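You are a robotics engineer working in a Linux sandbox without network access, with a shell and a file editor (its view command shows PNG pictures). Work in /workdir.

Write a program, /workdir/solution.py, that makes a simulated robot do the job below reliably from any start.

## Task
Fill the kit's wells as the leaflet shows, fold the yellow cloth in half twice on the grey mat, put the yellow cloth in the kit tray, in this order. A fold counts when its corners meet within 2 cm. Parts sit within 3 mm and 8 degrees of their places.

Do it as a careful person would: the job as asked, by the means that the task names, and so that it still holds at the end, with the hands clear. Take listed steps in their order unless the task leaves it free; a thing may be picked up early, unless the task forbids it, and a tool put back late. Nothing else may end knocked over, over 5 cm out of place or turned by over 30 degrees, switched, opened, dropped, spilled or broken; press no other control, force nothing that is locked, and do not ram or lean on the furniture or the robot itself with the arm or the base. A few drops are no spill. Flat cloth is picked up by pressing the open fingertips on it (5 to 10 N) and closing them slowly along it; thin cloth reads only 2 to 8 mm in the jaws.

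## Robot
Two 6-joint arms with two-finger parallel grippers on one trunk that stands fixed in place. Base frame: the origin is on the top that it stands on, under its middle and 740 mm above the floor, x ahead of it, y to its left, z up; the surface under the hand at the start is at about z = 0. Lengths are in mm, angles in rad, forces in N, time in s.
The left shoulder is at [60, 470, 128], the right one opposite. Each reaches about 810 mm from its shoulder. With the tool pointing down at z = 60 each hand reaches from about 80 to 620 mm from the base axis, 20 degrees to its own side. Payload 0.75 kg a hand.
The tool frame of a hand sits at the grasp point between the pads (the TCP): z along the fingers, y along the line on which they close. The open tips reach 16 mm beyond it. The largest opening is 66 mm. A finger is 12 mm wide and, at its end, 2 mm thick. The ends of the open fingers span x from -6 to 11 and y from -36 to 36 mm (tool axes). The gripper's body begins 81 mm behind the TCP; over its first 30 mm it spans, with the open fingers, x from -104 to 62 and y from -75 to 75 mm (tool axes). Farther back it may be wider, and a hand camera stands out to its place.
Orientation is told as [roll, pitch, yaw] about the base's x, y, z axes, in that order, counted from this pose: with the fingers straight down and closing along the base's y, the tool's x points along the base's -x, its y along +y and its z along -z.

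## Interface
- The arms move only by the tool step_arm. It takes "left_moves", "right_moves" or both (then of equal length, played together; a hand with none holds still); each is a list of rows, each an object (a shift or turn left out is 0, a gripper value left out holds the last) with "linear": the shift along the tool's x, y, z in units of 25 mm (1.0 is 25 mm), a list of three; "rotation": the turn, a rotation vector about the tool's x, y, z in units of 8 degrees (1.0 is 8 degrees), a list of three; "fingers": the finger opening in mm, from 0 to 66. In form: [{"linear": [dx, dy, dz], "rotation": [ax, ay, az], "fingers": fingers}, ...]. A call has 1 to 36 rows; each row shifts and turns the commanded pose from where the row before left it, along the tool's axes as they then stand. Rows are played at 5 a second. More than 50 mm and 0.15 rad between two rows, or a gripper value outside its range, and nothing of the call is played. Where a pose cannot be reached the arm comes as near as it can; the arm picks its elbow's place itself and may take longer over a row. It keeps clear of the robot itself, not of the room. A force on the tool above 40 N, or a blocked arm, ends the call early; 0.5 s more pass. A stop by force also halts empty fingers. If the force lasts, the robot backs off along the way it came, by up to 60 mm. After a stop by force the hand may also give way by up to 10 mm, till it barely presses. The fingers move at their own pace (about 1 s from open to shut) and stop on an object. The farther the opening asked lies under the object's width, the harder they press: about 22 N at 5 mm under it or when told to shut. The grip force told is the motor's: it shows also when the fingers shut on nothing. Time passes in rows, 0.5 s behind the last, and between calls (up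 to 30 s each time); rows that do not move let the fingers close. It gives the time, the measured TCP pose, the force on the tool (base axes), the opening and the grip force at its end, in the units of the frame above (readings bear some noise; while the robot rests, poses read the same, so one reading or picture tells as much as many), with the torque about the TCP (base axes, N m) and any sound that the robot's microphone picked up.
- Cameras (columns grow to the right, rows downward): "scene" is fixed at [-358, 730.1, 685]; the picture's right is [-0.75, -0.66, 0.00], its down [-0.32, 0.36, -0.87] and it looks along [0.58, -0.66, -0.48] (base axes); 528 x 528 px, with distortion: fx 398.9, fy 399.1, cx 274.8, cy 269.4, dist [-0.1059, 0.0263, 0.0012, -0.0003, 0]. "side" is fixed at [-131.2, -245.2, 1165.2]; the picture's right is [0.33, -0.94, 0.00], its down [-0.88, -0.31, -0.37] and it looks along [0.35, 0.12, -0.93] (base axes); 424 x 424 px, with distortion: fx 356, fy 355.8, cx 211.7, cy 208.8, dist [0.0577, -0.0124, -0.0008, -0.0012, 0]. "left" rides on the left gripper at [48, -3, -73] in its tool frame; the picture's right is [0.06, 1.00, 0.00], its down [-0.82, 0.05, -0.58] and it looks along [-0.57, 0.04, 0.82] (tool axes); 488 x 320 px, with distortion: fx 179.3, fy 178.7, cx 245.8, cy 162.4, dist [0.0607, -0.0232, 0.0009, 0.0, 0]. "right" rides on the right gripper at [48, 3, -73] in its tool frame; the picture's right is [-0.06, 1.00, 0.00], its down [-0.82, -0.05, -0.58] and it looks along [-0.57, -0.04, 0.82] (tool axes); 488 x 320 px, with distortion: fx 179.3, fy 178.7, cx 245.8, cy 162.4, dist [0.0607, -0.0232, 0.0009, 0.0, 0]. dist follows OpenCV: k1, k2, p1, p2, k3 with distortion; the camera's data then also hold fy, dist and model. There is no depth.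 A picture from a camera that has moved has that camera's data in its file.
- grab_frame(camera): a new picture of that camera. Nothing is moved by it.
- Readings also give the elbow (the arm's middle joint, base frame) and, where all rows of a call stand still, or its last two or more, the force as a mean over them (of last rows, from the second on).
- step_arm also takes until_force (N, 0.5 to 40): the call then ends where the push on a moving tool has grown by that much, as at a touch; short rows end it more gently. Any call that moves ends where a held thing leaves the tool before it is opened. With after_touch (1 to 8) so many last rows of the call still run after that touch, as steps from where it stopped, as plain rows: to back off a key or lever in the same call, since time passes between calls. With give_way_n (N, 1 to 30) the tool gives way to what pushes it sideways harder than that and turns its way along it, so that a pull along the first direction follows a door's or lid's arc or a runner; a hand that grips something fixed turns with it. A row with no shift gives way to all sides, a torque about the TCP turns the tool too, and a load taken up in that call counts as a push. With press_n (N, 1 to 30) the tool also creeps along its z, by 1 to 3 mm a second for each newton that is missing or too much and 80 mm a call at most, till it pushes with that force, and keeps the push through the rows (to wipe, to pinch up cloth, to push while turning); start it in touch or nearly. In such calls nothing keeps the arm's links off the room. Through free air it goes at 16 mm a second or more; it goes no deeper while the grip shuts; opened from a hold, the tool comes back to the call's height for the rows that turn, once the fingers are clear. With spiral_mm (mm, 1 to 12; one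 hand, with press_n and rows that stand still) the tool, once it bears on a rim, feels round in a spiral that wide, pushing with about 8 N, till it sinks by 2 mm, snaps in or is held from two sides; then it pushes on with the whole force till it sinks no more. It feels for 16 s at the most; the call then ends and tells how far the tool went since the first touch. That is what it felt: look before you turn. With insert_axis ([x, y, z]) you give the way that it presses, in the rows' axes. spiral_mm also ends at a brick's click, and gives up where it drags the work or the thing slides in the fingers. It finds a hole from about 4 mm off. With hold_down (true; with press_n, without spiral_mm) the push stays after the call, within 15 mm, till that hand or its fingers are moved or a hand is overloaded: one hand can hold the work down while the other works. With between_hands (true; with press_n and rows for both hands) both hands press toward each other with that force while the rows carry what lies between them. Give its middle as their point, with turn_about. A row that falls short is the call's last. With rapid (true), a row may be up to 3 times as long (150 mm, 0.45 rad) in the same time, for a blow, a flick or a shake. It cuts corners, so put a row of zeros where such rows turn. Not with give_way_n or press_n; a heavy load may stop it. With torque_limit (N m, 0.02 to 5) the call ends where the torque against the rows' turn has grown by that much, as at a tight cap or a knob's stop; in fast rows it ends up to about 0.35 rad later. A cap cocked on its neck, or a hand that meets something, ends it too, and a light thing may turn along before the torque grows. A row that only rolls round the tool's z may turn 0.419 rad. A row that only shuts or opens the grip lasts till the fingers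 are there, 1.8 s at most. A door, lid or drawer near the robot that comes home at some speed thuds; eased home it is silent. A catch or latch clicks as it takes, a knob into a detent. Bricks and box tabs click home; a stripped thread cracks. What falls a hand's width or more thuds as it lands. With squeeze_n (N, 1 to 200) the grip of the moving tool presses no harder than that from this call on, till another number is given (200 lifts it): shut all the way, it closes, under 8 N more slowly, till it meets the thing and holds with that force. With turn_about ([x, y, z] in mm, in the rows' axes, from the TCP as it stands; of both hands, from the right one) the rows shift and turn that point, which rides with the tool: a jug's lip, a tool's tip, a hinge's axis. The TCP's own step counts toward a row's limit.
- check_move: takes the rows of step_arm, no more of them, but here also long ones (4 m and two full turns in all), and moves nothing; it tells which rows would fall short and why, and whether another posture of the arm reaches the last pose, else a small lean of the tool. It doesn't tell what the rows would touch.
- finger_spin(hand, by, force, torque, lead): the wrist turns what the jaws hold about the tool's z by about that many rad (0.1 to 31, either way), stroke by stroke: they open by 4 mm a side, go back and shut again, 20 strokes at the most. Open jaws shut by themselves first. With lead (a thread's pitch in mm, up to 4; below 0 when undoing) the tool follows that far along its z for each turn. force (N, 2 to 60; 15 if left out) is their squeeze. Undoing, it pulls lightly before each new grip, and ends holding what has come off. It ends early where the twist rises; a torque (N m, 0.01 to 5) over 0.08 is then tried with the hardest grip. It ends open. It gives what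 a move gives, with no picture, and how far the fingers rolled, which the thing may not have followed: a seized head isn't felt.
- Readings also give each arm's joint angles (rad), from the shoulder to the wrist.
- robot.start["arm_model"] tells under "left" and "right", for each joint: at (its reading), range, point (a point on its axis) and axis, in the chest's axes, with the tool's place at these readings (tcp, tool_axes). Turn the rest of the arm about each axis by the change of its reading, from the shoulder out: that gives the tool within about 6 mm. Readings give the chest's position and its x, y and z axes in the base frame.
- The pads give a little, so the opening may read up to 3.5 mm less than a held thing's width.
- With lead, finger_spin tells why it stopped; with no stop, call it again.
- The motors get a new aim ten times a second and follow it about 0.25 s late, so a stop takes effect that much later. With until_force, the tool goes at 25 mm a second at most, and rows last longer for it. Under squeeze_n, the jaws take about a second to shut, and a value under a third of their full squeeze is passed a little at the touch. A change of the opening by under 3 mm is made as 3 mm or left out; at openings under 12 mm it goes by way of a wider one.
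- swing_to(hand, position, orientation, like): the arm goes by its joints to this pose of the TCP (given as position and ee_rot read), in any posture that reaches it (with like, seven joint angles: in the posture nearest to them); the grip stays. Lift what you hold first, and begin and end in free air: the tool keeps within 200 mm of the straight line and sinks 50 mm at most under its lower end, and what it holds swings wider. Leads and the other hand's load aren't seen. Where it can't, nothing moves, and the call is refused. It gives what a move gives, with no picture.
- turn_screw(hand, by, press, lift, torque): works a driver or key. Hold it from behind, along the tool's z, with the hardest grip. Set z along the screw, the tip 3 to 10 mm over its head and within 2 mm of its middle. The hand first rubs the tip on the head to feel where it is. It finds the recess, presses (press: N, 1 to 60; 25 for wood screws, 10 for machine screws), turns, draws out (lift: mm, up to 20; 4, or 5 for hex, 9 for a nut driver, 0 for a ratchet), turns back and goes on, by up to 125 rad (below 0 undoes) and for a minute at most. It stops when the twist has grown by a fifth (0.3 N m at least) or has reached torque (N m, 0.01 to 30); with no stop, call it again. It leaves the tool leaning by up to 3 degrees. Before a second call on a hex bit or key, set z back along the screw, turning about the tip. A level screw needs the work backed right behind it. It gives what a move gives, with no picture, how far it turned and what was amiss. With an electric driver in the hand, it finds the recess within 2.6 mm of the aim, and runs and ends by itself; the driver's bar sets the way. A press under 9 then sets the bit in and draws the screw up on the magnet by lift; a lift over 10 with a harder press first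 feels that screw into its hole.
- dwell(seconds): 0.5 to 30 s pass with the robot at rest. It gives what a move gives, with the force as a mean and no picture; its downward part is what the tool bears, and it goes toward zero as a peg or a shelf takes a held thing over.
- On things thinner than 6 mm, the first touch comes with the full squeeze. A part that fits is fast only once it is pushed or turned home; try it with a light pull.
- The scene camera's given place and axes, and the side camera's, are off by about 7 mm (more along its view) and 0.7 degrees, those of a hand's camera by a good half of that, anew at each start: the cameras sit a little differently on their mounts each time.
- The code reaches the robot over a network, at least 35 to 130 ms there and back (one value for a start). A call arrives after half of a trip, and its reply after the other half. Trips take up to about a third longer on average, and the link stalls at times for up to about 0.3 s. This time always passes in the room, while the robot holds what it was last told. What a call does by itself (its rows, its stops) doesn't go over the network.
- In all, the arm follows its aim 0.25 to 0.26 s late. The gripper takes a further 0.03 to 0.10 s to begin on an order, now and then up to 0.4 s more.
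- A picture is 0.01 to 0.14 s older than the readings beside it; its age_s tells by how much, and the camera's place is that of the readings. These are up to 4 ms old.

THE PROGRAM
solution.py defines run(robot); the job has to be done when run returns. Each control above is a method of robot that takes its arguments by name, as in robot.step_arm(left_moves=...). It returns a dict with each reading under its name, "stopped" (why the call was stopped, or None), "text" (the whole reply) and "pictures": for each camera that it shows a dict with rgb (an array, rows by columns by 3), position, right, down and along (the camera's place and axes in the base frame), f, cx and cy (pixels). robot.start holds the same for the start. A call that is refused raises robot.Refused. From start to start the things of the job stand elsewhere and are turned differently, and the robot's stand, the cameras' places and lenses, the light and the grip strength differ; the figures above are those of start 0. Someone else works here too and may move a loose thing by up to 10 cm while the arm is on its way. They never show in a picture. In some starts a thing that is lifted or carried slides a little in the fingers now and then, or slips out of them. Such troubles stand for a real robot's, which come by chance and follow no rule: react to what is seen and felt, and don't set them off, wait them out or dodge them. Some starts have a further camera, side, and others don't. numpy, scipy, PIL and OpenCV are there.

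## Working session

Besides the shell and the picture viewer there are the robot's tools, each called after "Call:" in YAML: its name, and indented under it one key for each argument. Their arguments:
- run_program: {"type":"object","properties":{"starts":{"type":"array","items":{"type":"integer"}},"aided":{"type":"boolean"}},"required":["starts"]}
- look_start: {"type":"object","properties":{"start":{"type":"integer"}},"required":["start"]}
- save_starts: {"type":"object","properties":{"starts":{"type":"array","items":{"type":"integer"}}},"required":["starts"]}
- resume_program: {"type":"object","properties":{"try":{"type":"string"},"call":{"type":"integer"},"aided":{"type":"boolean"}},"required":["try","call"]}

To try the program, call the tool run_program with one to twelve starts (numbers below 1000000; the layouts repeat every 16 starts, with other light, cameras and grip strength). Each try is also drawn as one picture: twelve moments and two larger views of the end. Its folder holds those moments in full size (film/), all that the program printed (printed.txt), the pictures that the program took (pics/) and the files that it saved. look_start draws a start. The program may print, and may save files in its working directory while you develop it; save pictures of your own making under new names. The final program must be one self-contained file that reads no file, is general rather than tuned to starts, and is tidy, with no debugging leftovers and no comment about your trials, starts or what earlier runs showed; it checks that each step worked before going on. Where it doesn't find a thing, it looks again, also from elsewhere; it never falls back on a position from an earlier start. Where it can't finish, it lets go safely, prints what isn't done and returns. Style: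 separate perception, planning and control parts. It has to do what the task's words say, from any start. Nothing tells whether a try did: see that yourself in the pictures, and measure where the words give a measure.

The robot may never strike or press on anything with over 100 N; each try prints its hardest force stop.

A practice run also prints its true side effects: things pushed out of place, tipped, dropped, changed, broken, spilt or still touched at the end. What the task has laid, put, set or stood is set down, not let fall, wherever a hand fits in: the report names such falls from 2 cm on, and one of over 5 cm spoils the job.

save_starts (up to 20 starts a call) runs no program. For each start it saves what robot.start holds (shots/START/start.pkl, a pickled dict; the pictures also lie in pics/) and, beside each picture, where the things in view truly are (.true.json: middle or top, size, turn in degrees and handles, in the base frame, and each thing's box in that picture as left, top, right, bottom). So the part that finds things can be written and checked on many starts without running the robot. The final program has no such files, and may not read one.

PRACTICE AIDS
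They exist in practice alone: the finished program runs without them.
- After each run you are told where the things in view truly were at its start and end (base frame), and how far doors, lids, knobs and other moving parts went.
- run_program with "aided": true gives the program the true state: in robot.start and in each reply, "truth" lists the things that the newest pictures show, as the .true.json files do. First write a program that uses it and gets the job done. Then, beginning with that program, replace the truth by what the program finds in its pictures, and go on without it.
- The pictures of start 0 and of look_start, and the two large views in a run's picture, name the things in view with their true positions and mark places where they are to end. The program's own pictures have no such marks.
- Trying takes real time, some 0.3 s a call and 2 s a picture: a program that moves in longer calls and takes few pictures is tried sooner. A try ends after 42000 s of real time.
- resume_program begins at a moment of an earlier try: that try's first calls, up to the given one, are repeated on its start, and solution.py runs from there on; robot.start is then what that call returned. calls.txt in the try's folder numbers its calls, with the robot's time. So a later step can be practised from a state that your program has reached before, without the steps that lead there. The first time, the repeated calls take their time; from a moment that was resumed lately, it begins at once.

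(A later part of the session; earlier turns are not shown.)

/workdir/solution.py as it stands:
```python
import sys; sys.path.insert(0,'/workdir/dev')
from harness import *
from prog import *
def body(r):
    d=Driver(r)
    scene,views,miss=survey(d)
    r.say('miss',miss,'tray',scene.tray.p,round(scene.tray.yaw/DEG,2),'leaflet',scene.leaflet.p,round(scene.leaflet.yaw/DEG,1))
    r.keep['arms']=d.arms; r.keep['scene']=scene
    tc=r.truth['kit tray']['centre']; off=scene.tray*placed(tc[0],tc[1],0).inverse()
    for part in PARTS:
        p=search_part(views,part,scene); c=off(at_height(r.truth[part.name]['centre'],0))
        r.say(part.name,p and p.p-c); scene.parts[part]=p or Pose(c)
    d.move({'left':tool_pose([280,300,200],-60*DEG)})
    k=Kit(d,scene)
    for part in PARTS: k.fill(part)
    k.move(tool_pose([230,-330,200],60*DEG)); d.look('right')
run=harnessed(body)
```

```bash
cd /workdir && cat src/50_paths.py src/60_control.py src/80_job.py src/82_kit.py
```

```text
# ======================================================================================
# Planning: paths
# ======================================================================================

def between(arm, start, end):
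    """A function that gives the poses on the straight way from start (0) to end (1), and the turn on it.

    The tool spins about its own axis the way round that the wrist allows.
    """
    swing = np.cross(start.R[:, 2], end.R[:, 2])
    swing = unit(swing) * np.arctan2(norm(swing), start.R[:, 2] @ end.R[:, 2])
    spin = rotation_vector((rotation(swing) @ start.R).T @ end.R)[2]
    first, last = arm.joints(start), arm.joints(end)
    allowed = (last[5] - first[5]) - (last[0] - first[0])
    spin += 2 * np.pi * np.round((allowed - spin) / (2 * np.pi))

    def pose(share):
        return Pose(start.p + share * (end.p - start.p), rotation(share * swing) @ start.R @ rotation(share * spin * Z))
    return pose, np.hypot(norm(swing), spin)


def nearest_on_path(poses, point):
    """The pose on the lines through these poses that lies nearest to a point."""
    options = []
    for start, end in zip(poses, poses[1:]):
        line = end.p - start.p
        share = np.clip((point - start.p) @ line / max(line @ line, 1e-9), 0, 1)
        options.append(Pose(start.p + share * line, start.R @ rotation(share * rotation_vector(start.R.T @ end.R))))
    return min(options, key=lambda pose: norm(pose.p - point))


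def joint_paths(arms, routes, speed):
    """Joint angles for each row of routes that are passed together, leg by leg, easing in and out."""
    count = max(len(route) for route in routes.values())
    routes = {name: route + route[-1:] * (count - len(route)) for name, route in routes.items()}
    legs, rows = [], []
    for index in range(count - 1):
        ways = {name: between(arms[name], *route[index:index + 2]) for name, route in routes.items()}
        length = max(norm(route[index + 1].p - route[index].p) for route in routes.values())
        legs.append({name: way[0] for name, way in ways.items()})
        rows.append(max(length / min(speed / 5, 42), max(way[1] for way in ways.values()) / 0.12, 1e-6))
    ends = np.r_[0, np.cumsum(rows)]
    pace = np.ones(int(np.ceil(ends[-1])) + (ends[-1] > 1))
    pace[[0, -1]] = 0.5
    paths = {name: [] for name in routes}
    for time in np.cumsum(pace) / pace.sum() * ends[-1]:
        index = min(np.searchsorted(ends, time) - 1, count - 2)
        for name, path in paths.items():
            path.append(arms[name].joints(legs[index][name]((time - ends[index]) / rows[index])))
    return paths


# ======================================================================================
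# Planning: keeping clear of things
# ======================================================================================

# The robot's own mast and arm feet: x, y, radius and height.
ROBOT_FOOTPRINTS = [(0, 0, 55, 600), (60, 470, 108, 200), (60, -470, 108, 200)]


def needed_lift(scene, points, margin, without=()):
    """How far each set of points has to rise to keep a margin from all on the table; below 0, how far it may sink."""
    flat = points.reshape(-1, 3)
    top = np.full(len(flat), -margin)
    if scene.tray not in without:
        on_tray = (abs(scene.tray.inverse()(flat)[:, :2]) < TRAY_RIM[:2] + margin).all(1)
        top[on_tray] = TRAY_RIM[2]
    x, y, _ = abs(scene.leaflet.inverse()(flat)).T - (margin + 4)
    top = np.maximum(top, np.where((y < LEAFLET_HALF[1]) & (x < LEAFLET_HALF[0]), LEAFLET_HEIGHT * (1 - np.maximum(x, 0) / LEAFLET_HALF[0]), -margin))
    discs = list(ROBOT_FOOTPRINTS)
    for part, pose in scene.parts.items():
        if part not in without:
            lean = norm(pose.R[:2, 2])
            for z in np.linspace(part.height, 0, 9):
                radius = max(part.radius_at(z - 8 * (z > 8)), 5)
                discs.append((*pose(z * Z)[:2], radius, pose(z * Z)[2] + lean * radius))
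    for x, y, radius, height in discs:
        near = (flat[:, 0] - x) ** 2 + (flat[:, 1] - y) ** 2 < (radius + margin) ** 2
        top[near] = np.maximum(top[near], height)
    return (top + margin - flat[:, 2]).reshape(points.shape[:-1]).max(-1)


def room_for(scene, points, without=(), margins=(2, 4, 6, 9, 12, 16)):
    """The largest of the margins that each set of points keeps from all on the table, or 0."""
    return np.max([margin * (needed_lift(scene, points, margin, without) <= 0) for margin in margins], 0)


def route_over(arm, scene, start, end, body, margin, without=(), via=None):
    """Poses from above start to above end, as low as the points of body, in the tool frame, can pass."""
    way, turn = between(arm, start, end)
    shares = np.linspace(0, 1, 3 + int(max(norm(end.p - start.p), 100 * turn) / 15))
    bend = np.zeros(3) if via is None else via
    poses = [way(share).shifted(np.sin(np.pi * share) * bend) for share in shares]
    lifts = np.maximum(needed_lift(scene, np.array([pose(body) for pose in poses]), margin, without), 0)
    heights = np.array([pose.p[2] for pose in poses]) + lifts
    apart = np.maximum(abs(np.arange(len(poses))[:, None] - np.arange(len(poses))) - 2, 0)
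    heights = (heights - 18 * apart).max(1)
    return [Pose(at_height(pose.p, z), pose.R) for pose, z in zip(poses, heights)]


def lowest_route(arm, scene, start, end, body, margin, without=()):
    """Of the straight route and some bent ones within reach, the one that stays lowest."""
    aside = unit(np.cross(end.p - start.p, Z))
    routes = [route_over(arm, scene, start, end, body, margin, without, bend * aside) for bend in (0, 25, -25, 50, -50, 85, -85)]

    def cost(route):
        points = np.array([pose.p for pose in route])
        beyond_reach = min(arm.margin(arm.joints(pose)) for pose in route) < 0
        return 1e3 * beyond_reach + points[:, 2].max() + points[:, 2].mean() + 0.1 * norm(np.diff(points, axis=0)).sum()
    return min(routes, key=cost)


# ======================================================================================
# Planning: grasps
# ======================================================================================

YAWS = np.arange(-180, 180, 15) * DEG


def open_gap(part):
    return min(2 * part.radius_at(part.grip_height) + 20, FULL_GAP)


def release_gap(part):
    return max(2 * part.radius_at(part.grip_height), 2 * part.radii[-1]) + 9


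def merits(arm, scene, poses, gap, without):
    """How good each tool pose is, by its room and by the arm's ease there and above it; very low if impossible."""
    room = room_for(scene, np.array([pose(hand_points(gap)) for pose in poses]), without)
    joints = np.array([arm.joints(pose) for pose in poses])
    ease = np.array([min(arm.margin(q), arm.margin(arm.joints(pose.shifted(70 * Z)))) for q, pose in zip(joints, poses)])
    return room + 12 * np.minimum(ease, 0.35) - 1e3 * ((room == 0) | (ease < 0.03)), joints


def plan_transfer(arm, scene, part):
    """The best tool pose to grasp a standing part with, and the part's pose in its well that goes with it."""
    standing, best = scene.parts[part], (-500, None, None)
    for pitch in np.array([0, -12, 12, -25, -38, -50]) * DEG:
        grasps = [tool_pose(standing(part.grip_height * Z), yaw, pitch) * Pose(-PAD) for yaw in YAWS]
        seats = [scene.tray * part.well * placed(0, 0, yaw) for yaw in YAWS]
        hold = tool_pose(part.grip_height * Z, 0, pitch) * Pose(-PAD)
        picking, from_joints = merits(arm, scene, grasps, open_gap(part), [part])
        placing, to_joints = merits(arm, scene, [seat * hold for seat in seats], release_gap(part), [part, scene.tray])
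        merit = picking[:, None] + placing - 2 * abs(from_joints[:, 5:] - to_joints[:, 5]) - 10 * abs(pitch) - 0.5 * abs(to_joints[:, 5])
        pick, place = np.unravel_index(merit.argmax(), merit.shape)
        if merit[pick, place] > best[0]:
            best = merit[pick, place], grasps[pick], seats[place]
    if best[1] is None:
        raise Unfinished(f"the hand can't get at the {part.name}")
    return best[1:]


# Spots from which views take in all the table that the right hand works on.
SEARCH_SPOTS = np.array([(380, -380, 0), (320, -60, 0), (150, -220, 0), (260, 120, 0), (330, -540, 0), (520, -330, 0)], float)


def lookouts(arm, spot):
    """Two tool poses from which the hand's camera sees a spot of the table from different sides."""
    outward, chosen = bearing(spot - arm.shoulder), []
    for turn in (-35 * DEG, 35 * DEG):
        options = [tool_pose(at_height(spot - back * heading(outward + turn * share), 215), outward + turn * share, pitch * DEG)
                   for back, pitch, share in ((30, 5, 1), (90, -10, 1), (160, -25, 0.6), (260, -35, 0.3))]
        chosen += [pose for pose in options if arm.margin(arm.joints(pose)) > 0.08 and norm((pose.p - arm.shoulder)[:2]) > 200][:1]
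    return chosen


# ======================================================================================
# Control: moving the hands
# ======================================================================================

ROW_SHIFT, ROW_TURN, MOST_ROWS = 25.0, 8 * DEG, 36


class Hand:
    """One arm as it is driven: where it is, and what it has been told.

    The joints stop short of their aim by their friction and hang below it by the arm's weight, so
    the pose that is commanded leads the wanted one by both.
    """

    PLAY = np.array([4.5, 8, 8, 0.5, 1, 5]) * 1e-3

    def __init__(self, name, start):
        self.name = name
        self.arm = Arm(start["arm_model"][name], np.array(start["chest position"]))
        self.take(start)
        self.arm.mount = self.read.inverse() * View(start["pictures"][name]).read_pose
        self.command = self.read
        self.lead, self.bias = np.zeros(6), np.zeros(6)
        self.aim = self.joints

    def take(self, reply):
        roll, pitch, yaw = reply[self.name + "_ee_rot"]
        self.read = tool_pose(reply[self.name + "_position"], yaw, pitch, roll)
        self.joints = self.arm.read_joints(self.read)
        self.gap = reply[self.name + "_finger_gap"]
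        self.force = np.array(reply[self.name + "_wrist_force"])

    @property
    def pose(self):
        """Where the tool truly is."""
        return self.arm.true_pose(self.joints)

    @property
    def goal(self):
        """Where the tool was last meant to be."""
        return self.arm.true_pose(self.aim)

    def sag(self, q):
        return np.array([0, 0.002 + 0.018 * self.arm.levers(q)[0], 0.010, 0, 0, 0])

    def rows_to(self, q):
        """The rows that bring the joints from their last aim to q, each with the pose it commands."""
        self.lead = np.clip(self.lead + 5 * (q - self.aim), -self.PLAY, self.PLAY)
        self.aim = q
        target = self.arm.read_pose(q + self.lead + self.bias - self.sag(q))
        step = self.command.inverse() * target
        self.command = target
        return {"linear": (step.p / ROW_SHIFT).tolist(), "rotation": (rotation_vector(step.R) / ROW_TURN).tolist()}

    def accept(self):
        """Takes the place where the joints have come to rest as their aim, without moving them."""
        self.bias = self.arm.read_joints(self.command) - self.joints - self.lead + self.sag(self.joints)
        self.aim = self.joints


class Driver:
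    """Plays paths of true tool poses on the robot and takes pictures."""

    def __init__(self, robot):
        self.robot = robot
        self.hands = {name: Hand(name, robot.start) for name in ("left", "right")}
        self.arms = {name: hand.arm for name, hand in self.hands.items()}
        self.fixed_cameras = [name for name in robot.start["pictures"] if name not in self.hands]

    def take(self, reply):
        for hand in self.hands.values():
            hand.take(reply)
        return reply

    def look(self, camera):
        view = View(self.robot.grab_frame(camera=camera)["pictures"][camera])
        if camera in self.hands:
            hand = self.hands[camera]
            view.hand, view.gap = camera, hand.gap
            view.joints = hand.arm.read_joints(view.read_pose * hand.arm.mount.inverse())
            view.pose = hand.arm.true_pose(view.joints) * hand.arm.true_mount()
            view.hide_fingers(hand.arm.true_mount())
        return view

    def synchronise(self, name):
        """Makes the commanded pose known again, by a swing to where the hand is."""
        hand = self.hands[name]
        hand.lead, hand.bias, hand.aim = np.zeros(6), np.zeros(6), hand.joints
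        hand.command = hand.arm.read_pose(hand.joints - hand.sag(hand.joints))
        angles = Rotation.from_matrix(hand.command.R @ POINTING_DOWN).as_euler("xyz")
        self.take(self.robot.swing_to(hand=name, position=hand.command.p.tolist(), orientation=angles.tolist()))

    def play(self, paths, gaps=None, **options):
        """Plays lists of joint angles, one for each row, and gives why that was stopped, if it was.

        gaps gives a hand's opening, or a list of openings for the rows.
        """
        count = max(len(path) for path in paths.values())
        for first in range(0, count, MOST_ROWS):
            moves, commanded = {}, {}
            for name, path in paths.items():
                hand, rows = self.hands[name], []
                commanded[name] = [hand.command]
                for index in range(first, min(first + MOST_ROWS, count)):
                    rows.append(hand.rows_to(path[min(index, len(path) - 1)]))
                    commanded[name].append(hand.command)
                    if gaps and name in gaps:
                        openings = np.atleast_1d(gaps[name])
                        rows[-1]["fingers"] = float(np.clip(openings[min(index, len(openings) - 1)], 0, FULL_GAP))
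                moves[name + "_moves"] = rows
            reply = self.take(self.robot.step_arm(**moves, **options))
            if reply["stopped"]:
                for name in paths:
                    hand = self.hands[name]
                    hand.command = nearest_on_path(commanded[name], hand.read.p)
                    hand.lead, hand.aim = np.zeros(6), hand.joints
                return reply["stopped"]
        return None

    def move(self, routes, speed=200.0, gaps=None, rest=0, **options):
        """Moves hands together along straight lines through poses, and waits rest rows."""
        routes = {name: [self.hands[name].goal] + (route if isinstance(route, list) else [route]) for name, route in routes.items()}
        paths = joint_paths(self.arms, routes, speed)
        return self.play({name: path + path[-1:] * rest for name, path in paths.items()}, gaps, **options)

    def settle(self, goals, point=TIP, tolerance=0.6, tries=3):
        """Corrects hands that stand free near their goals till a point of the tool is within tolerance sideways."""
        for _ in range(tries):
            for name in goals:
                self.hands[name].accept()
            off = {name: goal for name, goal in goals.items()
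                   if norm((self.hands[name].pose(point) - goal(point)) * [1, 1, 0.3]) > tolerance}
            if not off:
                return
            self.move(off, speed=20)

    def grip(self, gaps, **options):
        """Opens or shuts fingers where the hands stand."""
        self.take(self.robot.step_arm(**{name + "_moves": [{"fingers": float(gap)}] for name, gap in gaps.items()}, **options))


# ======================================================================================
# The job
# ======================================================================================

# Poses from which the hands look the table over, high above all on it: x, y, z, yaw and pitch in degrees.
SURVEY = [{"left": (270, 300, 300, -30, 10), "right": (230, -270, 300, 0, 15)},
          {"left": (340, 330, 240, 10, 20), "right": (330, -400, 250, -10, 20)},
          {"left": (290, 260, 190, -50, -10), "right": (330, -330, 200, 55, 10)},
          {"left": (240, 230, 260, -90, 5), "right": (230, -290, 165, 90, 5)},
          {"left": (250, 240, 170, -150, 10), "right": (250, -170, 165, 115, 15)},
          {"left": (290, 200, 190, -115, -15), "right": (270, -100, 230, 60, 10)},
          {"left": (280, 70, 170, -95, -10), "right": (230, -230, 165, 30, 15)},
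          {"left": (170, 70, 200, -60, -5), "right": (190, -300, 190, -15, -15)}]


def survey(driver):
    """Looks the table over with both hands and calibrates them; gives the scene and the views."""
    for name in driver.hands:
        driver.synchronise(name)
    driver.move({name: Pose(at_height(hand.pose.p - 30 * X, max(hand.pose.p[2], 280)), hand.pose.R) for name, hand in driver.hands.items()},
                gaps=dict.fromkeys(driver.hands, FULL_GAP))
    views, mounts = [], {name: [] for name in driver.hands}
    for stop in SURVEY:
        driver.move({name: tool_pose(spot[:3], spot[3] * DEG, spot[4] * DEG) for name, spot in stop.items()}, rest=1)
        for name in stop:
            views.append(driver.look(name))
            mounts[name].append(driver.hands[name].read.inverse() * views[-1].read_pose)
    for name, arm in driver.arms.items():
        arm.mount = Pose(np.mean([m.p for m in mounts[name]], 0), Rotation.from_matrix([m.R for m in mounts[name]]).mean().as_matrix())
    for view in views:
        arm = driver.arms[view.hand]
        view.joints = arm.read_joints(view.read_pose * arm.mount.inverse())
    scene, miss = calibrate(driver.arms, views)
    return scene, views, miss


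# ======================================================================================
# The job: filling the wells
# ======================================================================================

class Kit:
    """Puts the parts into their wells with the right hand."""

    def __init__(self, driver, scene):
        self.driver, self.scene = driver, scene
        self.hand = driver.hands["right"]
        self.load = np.zeros((0, 3))

    def move(self, route, gap=None, **options):
        return self.driver.move({"right": route}, gaps=None if gap is None else {"right": gap}, **options)

    def travel(self, goal, gap=None, without=()):
        """Brings the hand over all things to the goal, or as near above it as there is room."""
        body = np.r_[hand_points(gap or self.hand.gap), hand_points(self.hand.gap), self.load]
        route = route_over(self.hand.arm, self.scene, self.hand.goal, goal, body, 14, without)
        if route[0].p[2] > self.hand.goal.p[2] + 3:
            self.move(route[0], speed=120)
        return self.move(route[1:], gap)

    def look_round(self, spots, gap=None, without=()):
        """Views of these spots of the table, each from two sides and from above all parts."""
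        views = []
        for spot in spots:
            for pose in lookouts(self.hand.arm, spot):
                self.travel(pose, gap, without)
                views.append(self.driver.look("right"))
        return views

    def fill(self, part):
        for _ in range(6):
            grasp, seat = plan_transfer(self.hand.arm, self.scene, part)
            hold = self.pick(part, grasp)
            if hold and self.insert(part, hold, self.scene.tray.inverse() * seat):
                return
            self.find_again(part)
        raise Unfinished(f"the {part.name} is not in its well")

    def find_again(self, part):
        """Looks for a part near where it was, then all over the table."""
        self.load = np.zeros((0, 3))
        last = self.scene.parts.pop(part).p
        self.move(Pose(at_height(self.hand.goal.p, max(self.hand.goal.p[2], 140)), self.hand.goal.R), speed=120)
        views = []
        for spots in ([last], SEARCH_SPOTS[:2], SEARCH_SPOTS[2:]):
            views += self.look_round(spots, FULL_GAP)
            pose = search_part(views, part, self.scene)
            LOG("again", part.name, pose and pose.p)
            if pose:
                self.scene.parts[part] = pose
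                return
        raise Unfinished(f"the {part.name} can't be found")

    def aim_at(self, part, grasp):
        """Looks at the part, and gives the grasp moved to where it stands; None if it is gone."""
        pose = fit_resting_part([self.driver.look("right")], part, self.scene.parts[part])
        if pose is None:
            return None
        shift, self.scene.parts[part] = pose.p - self.scene.parts[part].p, pose
        LOG("aim", part.name, shift)
        return grasp.shifted(shift)

    def pick(self, part, grasp):
        """Grasps a standing part; gives its pose in the tool frame, or None."""
        self.travel(grasp.shifted((part.height - part.grip_height + 20) * Z), open_gap(part))
        grasp = self.aim_at(part, grasp)
        if grasp is None:
            return None
        self.driver.settle({"right": grasp.shifted((self.hand.goal.p[2] - grasp.p[2]) * Z)}, tolerance=2.5)
        if self.move(grasp, speed=70):
            return None
        grasp = self.aim_at(part, grasp)
        if grasp is None:
            return None
        self.driver.settle({"right": grasp}, tolerance=1.1)
        hold = self.hand.pose.inverse() * placed(*self.scene.parts[part].p[:2], grasp.facing)
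        self.driver.grip({"right": 0})
        LOG("gripped", self.hand.gap, hold(part.grip_height * Z))
        if abs(self.hand.gap + 3 - 2 * part.radius_at(part.grip_height)) > 9:
            self.driver.grip({"right": open_gap(part)})
            return None
        return hold.shifted(-hold(part.grip_height * Z)[1] * Y)

    def insert(self, part, hold, seat):
        """Carries the held part to its seat, given in the tray's frame, and lets go there; tells if it is in."""
        driver, scene, hand = self.driver, self.scene, self.hand
        above = seat.shifted((FOAM_TOP + 7 - TRAY_FLOOR) * Z)
        lookout = above.shifted(-66 * X * (part.mark == "black"))
        self.load = hold(part.rings(np.linspace(0, part.height, 6)))
        route = lowest_route(hand.arm, scene, hand.goal.shifted(8 * Z), scene.tray * above * hold.inverse(),
                             np.r_[hand_points(hand.gap), self.load], 10, [part])
        self.move(route[0], speed=60) or self.move(route[1:] + [scene.tray * lookout * hold.inverse()], speed=130)
        for attempt in range(5):
            scene.parts[part] = hand.pose * hold
            hold = hand.gap > 1.5 and self.line_up(part, hold, above)
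            if not hold:
                return False
            self.move((scene.tray * seat * hold.inverse()).shifted(-6 * Z), speed=22, until_force=5)
            foot = (scene.tray * seat).inverse()((hand.pose * hold).p)
            LOG("down", foot, hand.force, hand.gap)
            if foot[2] < 6:
                break
            self.move([scene.tray * pose * hold.inverse() for pose in (above, lookout)], speed=40)
        else:
            raise Unfinished("jam")
        driver.grip({"right": release_gap(part)})
        self.load = np.zeros((0, 3))
        scene.parts[part] = scene.tray * seat
        self.move(hand.goal.shifted((part.height - part.grip_height + 22) * Z), speed=100)
        return True

    def line_up(self, part, hold, above):
        """Measures the held part and the tray, and sets the part's foot over its well; gives how it is held."""
        view = self.driver.look("right")
        seen = fit_held_part(view, part, self.hand.pose, hold)
        if seen is None:
            return None
        LOG("held", seen.p - hold.p, rotation_vector(seen.R @ hold.R.T) / DEG, self.hand.gap)
        hold = seen
        for other, pose in {**self.scene.parts, part: self.hand.pose * hold}.items():
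            view.hide(pose(other.rings(other.heights)))
        tray = fit_tray(view, self.scene.tray)
        if tray is None:
            raise Unfinished("no tray")
        LOG("tray", tray.p - self.scene.tray.p)
        self.scene.tray = tray
        goal = tray * above * hold.inverse()
        if norm(goal.p - self.hand.pose.p) > 4:
            self.move(goal, speed=70)
        self.driver.settle({"right": goal}, hold.p, 0.6, 4)
        LOG("lined", self.hand.pose(hold.p) - goal(hold.p))
        return hold
```

```bash
cd /workdir && cat dev/harness.py dev/an.py dev/logs.sh dev/build.py; ls runs | tr '\n' ' '; df -h . | tail -1
```

```text
import sys,pickle,time,traceback,shutil
sys.path.insert(0,'/workdir/dev')
import numpy as np
import prog as P
np.set_printoptions(precision=1,suppress=True,linewidth=200)
class Proxy:
    """records every call; keeps the truth; say() writes to log.txt"""
    def __init__(s,robot):
        s._r=robot; s.start=robot.start; s.Refused=robot.Refused; s.calls=[]; s.truth={}; s.t0=time.time(); s.time=0; s.f=open('log.txt','w'); s.keep={}; s.n=0
        s._note('start',{},robot.start); shutil.copy('/workdir/dev/prog.py','prog_used.py')
    def _note(s,name,kw,r):
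        for t in r.get('truth',[]) or []:
            if 'centre' in t and not(t['name']=='leaflet' and t['centre'][1]>500): s.truth[t['name']]=t
        s.time=r.get('time',s.time); s.last=r
        s.calls.append(dict(name=name,kw=kw,reply=dict(r),truth=dict(s.truth),time=s.time))
    def __getattr__(s,name):
        if name.startswith('_'): raise AttributeError(name)
        def call(**kw):
            r=getattr(s._r,name)(**kw); s.n+=1; s._note(name,kw,r)
            if r.get('stopped') and 'until_force' not in kw: s.say('STOP',r['stopped'][:150])
            return r
        return call
    def say(s,*a): print(f'[{s.n} {s.time:.0f}s]',*a,file=s.f,flush=True)
    def corners(s): return np.array(s.truth['yellow cloth']['own_corners'])
    def save(s): pickle.dump(dict(calls=s.calls,keep=s.keep),open('log.pkl','wb')); s.say('real',round(time.time()-s.t0))
def harnessed(body):
    def run(robot):
        r=Proxy(robot); P.LOG=r.say; P.ROBOT=r
        try: body(r)
        except BaseException: r.say(traceback.format_exc()); print(traceback.format_exc().splitlines()[-1][:80])
        finally: r.save()
    return run
import sys,pickle,glob
sys.path.insert(0,'/workdir/dev')
import numpy as np, cv2
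from prog import *
import prog as P
np.set_printoptions(precision=1,suppress=True,linewidth=200)
def load(run): 
    return pickle.load(open(glob.glob(f'/workdir/runs/{run}*/log.pkl')[0] if 'start' not in run else f'/workdir/runs/{run}/log.pkl','rb'))
def sheet(ims,cols,path='/tmp/s.png',scale=1,labels=None):
    ims=[np.clip(i,0,255).astype(np.uint8) for i in ims]
    ims=[np.dstack([i]*3) if i.ndim==2 else i for i in ims]
    if scale!=1: ims=[cv2.resize(i,None,fx=scale,fy=scale,interpolation=cv2.INTER_CUBIC if scale>1 else cv2.INTER_AREA) for i in ims]
    h=max(i.shape[0] for i in ims); w=max(i.shape[1] for i in ims); rows=-(-len(ims)//cols)
    S=np.zeros((rows*h,cols*w,3),np.uint8)
    for k,i in enumerate(ims):
        i=i.copy()
        if labels: cv2.putText(i,str(labels[k]),(3,14),0,0.45,(255,0,255),1)
        S[k//cols*h:k//cols*h+i.shape[0],k%cols*w:k%cols*w+i.shape[1]]=i
    cv2.imwrite(path,S[...,::-1])
def dots(im,px,col=(255,0,0),s=1,r=1):
    for p in np.reshape(px,(-1,2)):
        if abs(p).max()<5000: cv2.circle(im,tuple(int(round(v*16)) for v in ((p+.5)*s-.5)),int(r*16),col,-1,cv2.LINE_AA,4)
def big(v,s): return cv2.resize(np.clip(v.rgb,0,255).astype(np.uint8),None,fx=s,fy=s,interpolation=cv2.INTER_CUBIC)
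def grabs(L,cam=None):
    return [(i,c) for i,c in enumerate(L['calls']) if c['name']=='grab_frame' and (cam is None or c['kw']['camera']==cam)]
def rebuild(L,upto=None):
    """driver + hand views from a log"""
    class R: start=L['calls'][0]['reply']
    d=Driver(R()); views=[]; mounts={'left':[],'right':[]}
    for i,c in enumerate(L['calls'][:upto]):
        if c['name']=='grab_frame':
            cam=c['kw']['camera']; v=View(c['reply']['pictures'][cam]); v.index=i; v.truth=c['truth']
            if cam in d.hands:
                h=d.hands[cam]; v.hand=cam; v.gap=h.gap; mounts[cam].append(h.read.inverse()*v.read_pose); views.append(v)
        elif 'left_position' in c['reply']: d.take(c['reply'])
    for n,a in d.arms.items():
        if mounts[n]: a.mount=Pose(np.mean([m.p for m in mounts[n]],0),Rotation.from_matrix([m.R for m in mounts[n]]).mean().as_matrix())
    for v in views: a=d.arms[v.hand]; v.joints=a.read_joints(v.read_pose*a.mount.inverse())
    return d,views
#!/bin/bash
# usage: logs.sh RUN [tail]
for d in /workdir/runs/$1_start*; do echo "== ${d##*/}"; grep -v '^ \|Traceback\|^$' $d/log.txt | cut -c1-${3:-170} | tail -n ${2:-100}; done
import glob
open('/workdir/dev/prog.py','w').write(''.join(open(f).read() for f in sorted(glob.glob('/workdir/src/*.py')))+'\n\ndef LOG(*a): pass\n')
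003_start1 004_start1 004_start2 004_start3 004_start5 004_start6 004_start9 005_start1 005_start2 005_start3 006_start11 006_start6 007_start13 007_start2 007_start6 007_start8 007_start9 008_start2 009_start13 009_start2 009_start6 009_start8 010_start0 010_start1 010_start3 010_start4 010_start6 010_start8 011_start0 011_start10 011_start12 011_start3 011_start4 011_start5 011_start7 011_start9 /dev/vda        252G  2.5G   79G   4% /
```

View /workdir/start0/pics/000_side.png

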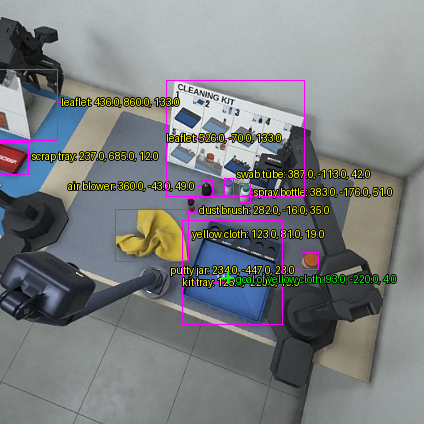

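View /workdir/start0/pics/000_scene.png

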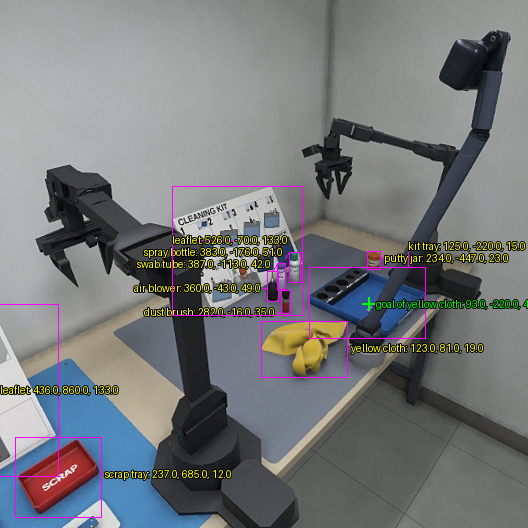

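```bash
cd /workdir && grep -l STOP runs/011_*/log.txt; ls runs/011_start0 runs/011_start0/film; cat shots/0/pics/*side*.true.json | head -c 3500
```

```text
runs/011_start4/log.txt
runs/011_start0:
calls.txt
film
film.png
log.pkl
log.txt
pics
printed.txt
prog_used.py
solution.py

runs/011_start0/film:
00_0s.png
01_12s.png
02_35s.png
03_47s.png
04_63s.png
05_74s.png
06_88s.png
07_103s.png
08_115s.png
09_129s.png
10_145s.png
11_155s.png
{"time_s": 0.0, "things": [{"name": "swab tube", "centre": [387.0, -113.0, 42.0], "size": [27.0, 27.0, 84.0], "yaw": -172.0, "tilt": 0, "foot_top_z": [0.0, 84.0], "box": [224, 178, 233, 195]}, {"name": "air blower", "centre": [360.0, -43.0, 49.0], "size": [38.0, 38.0, 98.0], "yaw": 151.0, "tilt": 0, "foot_top_z": [0.0, 98.0], "box": [201, 180, 212, 197]}, {"name": "dust brush", "centre": [282.0, -16.0, 35.0], "size": [23.0, 23.0, 70.0], "yaw": 162.0, "tilt": 0, "foot_top_z": [0.0, 70.0], "box": [187, 198, 195, 212]}, {"name": "spray bottle", "centre": [383.0, -176.0, 51.0], "size": [33.0, 33.0, 102.0], "yaw": 110.0, "tilt": 0, "foot_top_z": [0.0, 102.0], "box": [239, 183, 250, 202]}, {"name": "putty jar", "centre": [234.0, -447.0, 23.0], "size": [45.0, 45.0, 46.0], "yaw": 171.0, "tilt": 0, "foot_top_z": [0.0, 46.0], "box": [301, 252, 318, 269]}, {"name": "yellow cloth", "centre": [123.0, 81.0, 19.0], "corners": [[218.0, 20.0, 7.0], [218.0, 158.0, 1.0], [65.0, 165.0, 14.0], [104.0, -70.0, 18.0]], "top_z": 63.0, "own_corners": [[64.0, 159.0, 2.0], [108.0, 85.0, 1.0], [104.0, -70.0, 18.0], [218.0, 158.0, 1.0]], "lies_open": 0.34, "box": [115, 209, 188, 261]}, {"name": "grey mat", "top": [272.0, -70.0, 0.0], "size": [910.0, 610.0], "yaw": -90.0}, {"name": "kit tray", "top": [93.0, -220.0, 4.0], "size": [246.0, 194.0], "yaw": -90.0}, {"name":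 "kit tray", "centre": [125.0, -220.0, 15.0], "size": [256.0, 268.0, 30.0], "yaw": -90.0, "tilt": 0, "foot_top_z": [0.0, 30.0], "box": [182, 220, 282, 324]}, {"name": "leaflet", "centre": [526.0, -70.0, 133.0], "size": [420.0, 193.0, 265.0], "yaw": -90.0, "tilt": 0, "foot_top_z": [0.0, 265.0], "box": [166, 80, 304, 196]}, {"name": "scrap tray", "centre": [237.0, 685.0, 12.0], "size": [120.0, 90.0, 24.0], "yaw": -90.0, "tilt": 0, "foot_top_z": [0.0, 24.0], "box": [-6, 142, 28, 174]}, {"name": "leaflet", "centre": [436.0, 860.0, 133.0], "size": [420.0, 193.0, 265.0], "yaw": -90.0, "tilt": 0, "foot_top_z": [0.0, 265.0], "box": [-7, 69, 57, 140]}]}
```

```bash
cd /workdir && grep -B6 -A14 STOP runs/011_start4/log.txt | cut -c1-200; sed -n 85,100p runs/011_start4/calls.txt | cut -c1-260
```

```text
[77 108s] tray [-0.2  0.6  0. ]
[81 111s] lined [ 1.4  1.2 -0.3]
[82 114s] down [ 0.2 -0.7  1.5] [-0.7 -2.1 -2. ] 30.9
[86 119s] aim putty jar [ 0.2 -0.9  0. ]
[89 122s] aim putty jar [0.3 0.5 0. ]
[91 124s] gripped 43.4 [ 3.3 -0.7  8.6]
[93 128s] STOP stopped in row 7 (right hand): the held thing left the tool; the commanded pose is now the measured one
[99 136s] again putty jar [ 332.2 -212.9    0. ]
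[101 138s] aim putty jar [ 1.  -0.2  0. ]
[104 141s] aim putty jar [ 0.4 -0.2  0. ]
[105 143s] gripped 43.4 [ 3.6  0.3 11.9]
[108 146s] held [ 0.1  0.  -3.1] [ 0.   0.1 -0. ] 43.4
[108 146s] tray [0.3 0.3 0. ]
[113 150s] lined [ 1.   0.1 -0.3]
[114 153s] down [-0.6 -0.9  1.4] [ 0.5  0.7 -0.9] 43.2
[118 157s] real 394
85 119.0 s step_arm
86 119.1 s grab_frame
87 120.3 s step_arm
88 121.7 s step_arm
89 121.7 s grab_frame
90 122.5 s step_arm
91 124.2 s step_arm
92 125.4 s step_arm
93 127.8 s step_arm
94 129.2 s step_arm
95 130.0 s step_arm
96 132.7 s step_arm
97 132.8 s grab_frame
98 135.8 s step_arm
99 135.8 s grab_frame
100 138.3 s step_arm
```

```bash
cd /workdir && cat runs/005_start1/solution.py; cat dev/lib.py; cat runs/005_start1/log.txt | cut -c1-220 | head -60
```

```text
import sys; sys.path.insert(0,'/workdir/dev')
from lib import *
def run(robot):
    b=Bot(robot)
    def C():
        return np.array(b.truth['yellow cloth']['own_corners'])
    def look(tag,cams=('side','scene')):
        for c in cams: b.grab(c,tag)
        print(tag,b.last['time'],C().tolist(),b.truth['yellow cloth']['lies_open'],b.pose('left')[0],b.gap('left'),b.force('left'))
    try:
        c=C(); mid=np.array(b.truth['yellow cloth']['centre']); d=mid-c[3]; d[2]=0; d/=np.linalg.norm(d)
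        g=c[3]+d*28; yaw=np.degrees(np.arctan2(d[1],d[0]))
        print('yaw',yaw)
        R=tool(yaw)
        b.go({'left':([300,300,280],tool(-60)),'right':([250,-300,280],tool(60))})
        b.go({'left':([g[0],g[1],100],R)},fingers={'left':36},hold=1); look('above',['left'])
        b.go({'left':([g[0],g[1],38],R)},hold=1); look('near',['left'])
        r=b.go({'left':([g[0],g[1],0],R)},step=4,until_force=6); print(r['text'])
        look('touch',['left'])
        p,R=b.cmd['left']
        r=b.play({'left':[(p,R)]*14},fingers={'left':[36,36,36,36,32,28,24,20,16,12,8,4,0,0]},press_n=7); print(r['text'])
        look('pinch',['left'])
        b.go({'left':([g[0],g[1],80],R)},step=20,hold=1); look('lift',['left','scene'])
        b.go({'left':([220,220,440],tool(-70,-20))},step=30,hold=5); look('hang',['left','scene','side','right'])
        b.go({'left':([200,60,420],tool(-70,-45))},step=30,hold=3); look('hang2',['scene','side','right'])
        b.go({'left':([400,330,40],tool(-30,0))},step=20,hold=3); look('drag',['left','scene','side'])
        b.go({'left':([400,330,24],tool(-30,0))},step=20,hold=1)
        b.go({'left':([400,330,24],tool(-30,0))},fingers={'left':40},hold=1)
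        b.go({'left':([330,250,200],tool(-110,10))},hold=1); look('end',['left','scene','side'])
    finally:
        b.save(); print('real',time.time()-b.t0, b.last['time'])
import numpy as np, pickle, time, cv2
from scipy.spatial.transform import Rotation as Rot
R0=np.diag([-1.,1,-1])
def rv(v): return Rot.from_rotvec(np.asarray(v,float)).as_matrix()
def logR(R): return Rot.from_matrix(R).as_rotvec()
def rpy2R(r): return Rot.from_euler('xyz',r).as_matrix()@R0
def R2rpy(R): return Rot.from_matrix(R@R0).as_euler('xyz')
def tool(yaw=0,pitch=0,roll=0): return rpy2R(np.radians([roll,pitch,yaw]))
J=[0,1,3,4,5,6]
class Kin:
    def __init__(s,m,chest=(0,0,128.)):
        s.at=np.array(m['at'])[J]; s.range=np.array(m['range'])[J]
        s.pt=np.array(m['point'])[J]+chest; ax=np.array(m['axis'])[J]; s.ax=ax/np.linalg.norm(ax,axis=1)[:,None]
        s.p=np.array(m['tcp'])+chest; u,_,v=np.linalg.svd(np.array(m['tool_axes']).T); s.R=u@v
    def fk(s,q,full=False):
        R=np.eye(3); t=np.zeros(3); P=[];A=[]
        for i in range(6):
            P.append(R@s.pt[i]+t); A.append(R@s.ax[i])
            Q=cv2.Rodrigues(s.ax[i]*(q[i]-s.at[i]))[0]
            t=t+R@(s.pt[i]-Q@s.pt[i]); R=R@Q
        if full: return R@s.p+t,R@s.R,np.array(P),np.array(A)
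        return R@s.p+t,R@s.R
    def jac(s,q):
        p,R,P,A=s.fk(q,True)
        return np.vstack([np.cross(A,p-P).T,A.T])
    def ik(s,p,R,q):
        q=np.array(q,float); W=np.array([1,1,1,200,200,200.])
        for it in range(60):
            p1,R1=s.fk(q); e=np.r_[p-p1,logR(R@R1.T)]*W
            if np.linalg.norm(e)<0.02: break
            Jm=s.jac(q)*W[:,None]
            dq=np.linalg.solve(Jm.T@Jm+25*np.eye(6),Jm.T@e)
            q=np.clip(q+dq*min(1,0.3/np.abs(dq).max()),s.range[:,0],s.range[:,1])
        return q,np.linalg.norm(e)
class Bot:
    def __init__(s,robot):
        s.r=robot; s.last=robot.start; s.log=[]; s.t0=time.time()
        s.cmd={h:s.pose(h) for h in('left','right')}
        if 'arm_model' in robot.start: s.kin={h:Kin(robot.start['arm_model'][h]) for h in('left','right')}
        s.truth={}; s.note(robot.start,'start')
    def note(s,r,kind,**kw):
        for t in r.get('truth',[]) or []:
            if 'centre' in t: s.truth[t['name']]=t
        s.log.append(dict(kind=kind,reply={k:v for k,v in r.items()},cmd=dict(s.cmd),state={k:v for k,v in s.last.items() if k not in('pictures','truth')},**kw))
    def save(s): pickle.dump(s.log,open('log.pkl','wb'))
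    def pose(s,h): return np.array(s.last[h+'_position'],float),rpy2R(s.last[h+'_ee_rot'])
    def q(s,h): return np.array(s.last[h+'_joint angles'])[J]
    def force(s,h): return np.array(s.last[h+'_wrist_force'])
    def gap(s,h): return s.last[h+'_finger_gap']
    def play(s,paths,fingers={},**kw):
        n=max(len(v) for v in paths.values())
        for a in range(0,n,36):
            args={}
            for h,path in paths.items():
                rows=[]; p,R=s.cmd[h]
                for k in range(a,min(n,a+36)):
                    p1,R1=path[min(k,len(path)-1)]
                    row=dict(linear=(R.T@(p1-p)/25).tolist(),rotation=(logR(R.T@R1)/np.radians(8)).tolist())
                    if h in fingers:
                        f=fingers[h]; row['fingers']=float(f[min(k,len(f)-1)] if np.ndim(f) else f)
                    rows.append(row); p,R=p1,R1
                s.cmd[h]=(np.array(p,float),R); args[h+'_moves']=rows
            s.last=s.r.step_arm(**args,**kw); s.note(s.last,'step',args=args,kw=kw)
            if s.last['stopped'] or 'press_n' in kw:
                for h in paths: s.cmd[h]=s.pose(h)
            if s.last['stopped']: print('STOPPED',s.last['stopped']); break
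        return s.last
    def go(s,goals,step=40,turn=0.13,fingers={},hold=0,**kw):
        goals={h:(np.array(g[0],float),s.cmd[h][1] if g[1] is None else g[1]) for h,g in goals.items()}
        n=1
        for h,(p,R) in goals.items():
            p0,Ra=s.cmd[h]
            n=max(n,int(np.ceil(np.linalg.norm(p-p0)/step)),int(np.ceil(np.linalg.norm(logR(Ra.T@R))/turn)))
        paths={}
        for h,(p,R) in goals.items():
            p0,Ra=s.cmd[h]; w=logR(Ra.T@R)
            paths[h]=[(p0+(p-p0)*k/n,Ra@rv(w*k/n)) for k in range(1,n+1)]+[(p,R)]*hold
        return s.play(paths,fingers,**kw)
    def swing(s,h,p,R):
        s.last=s.r.swing_to(hand=h,position=[float(v) for v in p],orientation=R2rpy(R).tolist()); s.cmd[h]=(np.array(p,float),R); s.note(s.last,'swing')
    def grab(s,c,tag=''):
        r=s.r.grab_frame(camera=c); s.note(r,'grab',cam=c,tag=tag); return r['pictures'][c]cat: runs/005_start1/log.txt: No such file or directory
```

View /workdir/runs/005_start1/film.png

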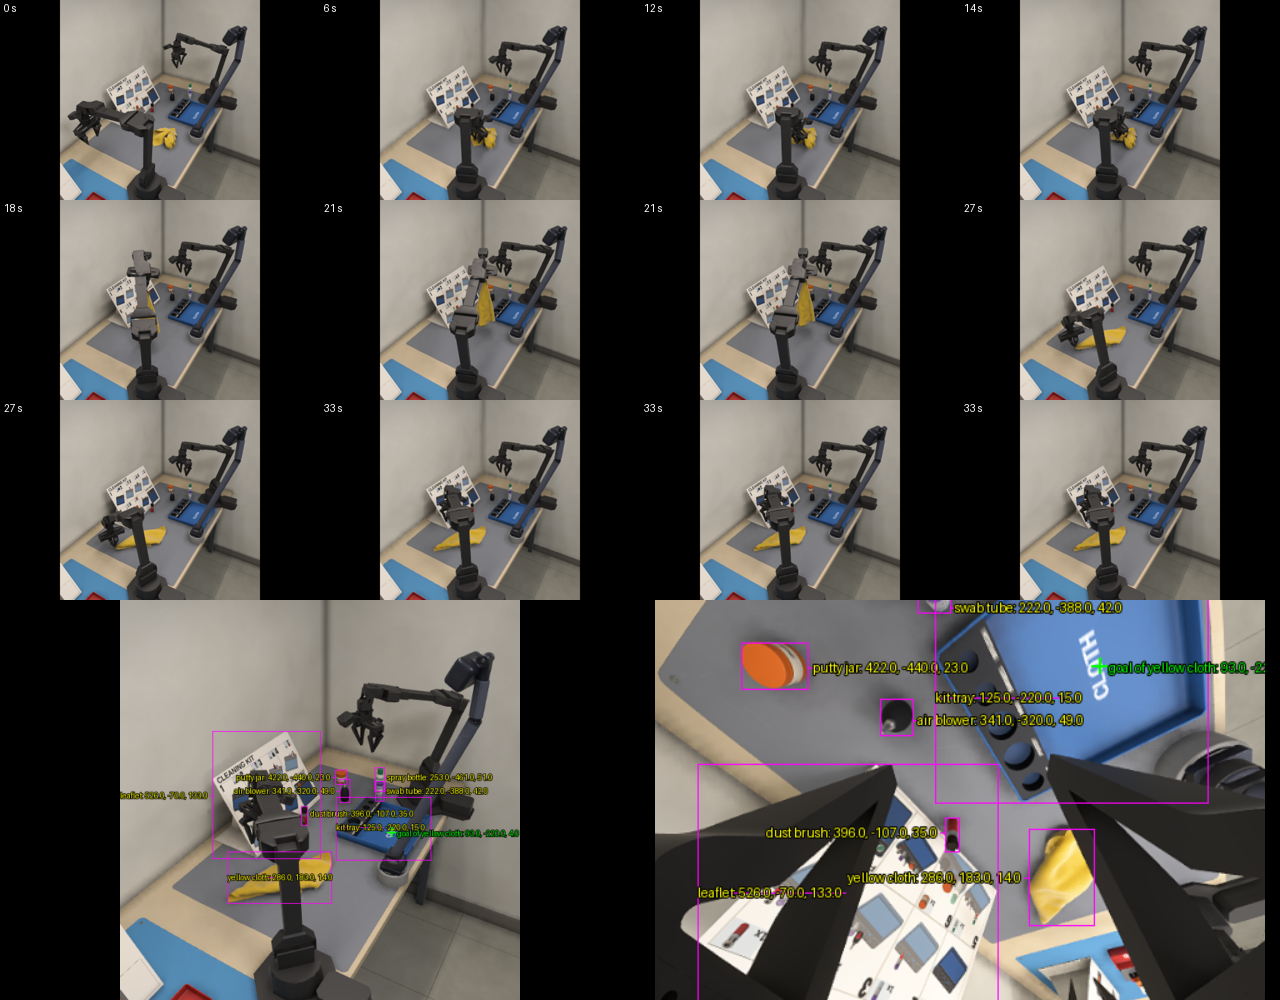

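```bash
cd /workdir && cat runs/005_start*/printed.txt | cut -c1-420 | head -60; ls runs/005_start1/pics
```

```text
yaw -111.90317808183917
above 4.5 [[88.0, 152.0, 15.0], [149.0, 95.0, 1.0], [111.0, 55.0, 19.0], [198.0, 194.0, 2.0]] 0.26 [190.2 168.8 101.7] 36.0 [ 0.1 -0.9  3.1]
near 5.8 [[88.0, 152.0, 15.0], [149.0, 95.0, 1.0], [111.0, 55.0, 19.0], [198.0, 194.0, 2.0]] 0.26 [191.  167.8  38.4] 36.0 [-1.3 -1.   3.1]
STOPPED stopped in row 8 (left hand): the force on the tool changed by as much as was asked; the commanded pose now lies on the row's line, as far along as the tool got
time: 8.1
left_position: [191.9, 167.0, 15.8]
left_ee_rot: [0.017, 0.003, -1.958]
left_wrist_force: [0.3, 0.0, 2.3]
left_wrist_torque: [-0.09, -0.11, -0.05]
left_finger_gap: 36.0
left_gripper_force: 0.1
left_joint angles: [1.169, 0.154, 0.0, 2.147, -0.021, 0.833, -0.777]
left_elbow: [100.8, 374.1, 415.1]
right_position: [251.3, -299.8, 279.8]
right_ee_rot: [-0.005, 0.002, 1.04]
right_wrist_force: [0.7, -0.3, 1.4]
right_wrist_torque: [-0.04, 0.11, 0.02]
right_finger_gap: 66.0
right_gripper_force: 0.0
right_joint angles: [0.731, -0.326, 0.0, 1.737, -0.005, 1.733, -0.311]
right_elbow: [30.1, -497.0, 430.8]
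left joints allow a turn about the tool's z of: [2.269, -3.84]
chest position: [0.1, -0.0, 128.0]
chest axes: [[1.0, 0.0, 0.0], [0.0, 1.0, 0.0], [0.0, 0.0, 1.0]]
stopped in row 8 (left hand): the force on the tool changed by as much as was asked; the commanded pose now lies on the row's line, as far along as the tool got
touch 8.1 [[88.0, 152.0, 15.0], [149.0, 95.0, 1.0], [111.0, 55.0, 19.0], [199.0, 193.0, 2.0]] 0.26 [191.9 167.   15.8] 36.0 [0.3 0.  2.3]
time: 12.2
left_position: [194.0, 164.4, 15.9]
left_ee_rot: [0.026, -0.005, -1.958]
left_wrist_force: [0.6, 0.6, 8.3]
left_mean force: [0.22, 1.3, 9.46]
left_wrist_torque: [-0.02, -0.09, -0.05]
left_finger_gap: 1.9
left_gripper_force: 16.4
left_joint angles: [1.166, 0.155, 0.0, 2.143, -0.021, 0.822, -0.777]
left_elbow: [101.0, 373.1, 415.2]
right_position: [251.3, -299.7, 279.7]
right_ee_rot: [-0.005, 0.002, 1.04]
right_wrist_force: [1.0, -0.7, 1.5]
right_mean force: [0.39, -0.31, 0.61]
right_wrist_torque: [-0.01, 0.09, 0.08]
right_finger_gap: 66.0
right_gripper_force: 0.1
right_joint angles: [0.731, -0.326, 0.0, 1.737, -0.005, 1.733, -0.311]
right_elbow: [30.1, -497.0, 430.8]
left joints allow a turn about the tool's z of: [2.269, -3.84]
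chest position: [0.1, -0.0, 128.0]
chest axes: [[1.0, 0.0, 0.0001], [0.0, 1.0, 0.0001], [-0.0001, -0.0001, 1.0]]
pinch 12.2 [[88.0, 152.0, 15.0], [149.0, 95.0, 1.0], [111.0, 55.0, 18.0], [195.0, 171.0, 23.0]] 0.24 [194.  164.4  15.9] 1.9 [0.6 0.6 8.3]
lift 13.8 [[88.0, 152.0, 15.0], [149.0, 95.0, 1.0], [112.0, 52.0, 14.0], [185.0, 186.0, 75.0]] 0.24 [184.6 174.5  70.2] 1.9 [ 2.3  1.  -3.9]
hang 18.1 [[149.0, 254.0, 165.0], [260.0, 178.0, 31.0], [129.0, 241.0, 152.0], [212.0, 236.0, 433.0]] 0.17 [218.9 219.5 434.9] 1.9 [-3.2  3.6 -8.2]
hang2 20.8 [[189.0, 109.0, 146.0], [240.0, 31.0, 13.0], [154.0, 55.0, 125.0], [193.0, 75.0, 410.0]] 0.15 [199.4  60.4 416. ] 1.9 [ 1.1 -0.7  2.9]
drag 27.4 [[255.0, 191.0, 3.0], [223.0, 19.0, 30.0], [213.0, 200.0, 1.0], [376.0, 340.0, 37.0]] 0.37 [391.3 330.9  35.5] 1.6 [-5.4  1.6 -0.2]
end 32.9 [[255.0, 191.0, 3.0], [222.0, 22.0, 30.0], [213.0, 200.0, 1.0], [382.0, 349.0, 2.0]] 0.38 [327.8 250.7 187.8] 39.7 [ 0.7 -0.5 -2.2]
real 176.59868478775024 32.9
yaw -114.27444113443946
above 4.8 [[141.0, 137.0, 5.0], [207.0, 84.0, 1.0], [187.0, 32.0, 9.0], [271.0, 189.0, 1.0]] 0.26 [263.5 165.4 101.4] 36.0 [ 0.8 -0.4  2.7]
near 6.0 [[141.0, 137.0, 5.0], [207.0, 84.0, 1.0], [187.0, 32.0, 9.0], [270.0, 189.0, 1.0]] 0.25 [263.2 165.2  39.5] 36.0 [-0.3 -0.7  2.2]
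STOPPED stopped in row 8 (left hand): the force on the tool changed by as much as was asked; the commanded pose now lies on the row's line, as far along as the tool got
time: 8.3
000_left.json
000_left.png
000_right.json
000_right.png
000_scene.json
000_scene.png
000_side.json
000_side.png
003_left.json
003_left.png
006_left.json
006_left.png
008_left.json
008_left.png
011_left.json
011_left.png
013_left.json
013_left.png
014_scene.json
014_scene.png
016_left.json
016_left.png
017_scene.json
017_scene.png
018_side.json
018_side.png
019_right.json
019_right.png
021_scene.json
021_scene.png
022_side.json
022_side.png
023_right.json
023_right.png
026_left.json
026_left.png
027_scene.json
027_scene.png
028_side.json
028_side.png
033_left.json
033_left.png
034_scene.json
034_scene.png
035_side.json
035_side.png
```

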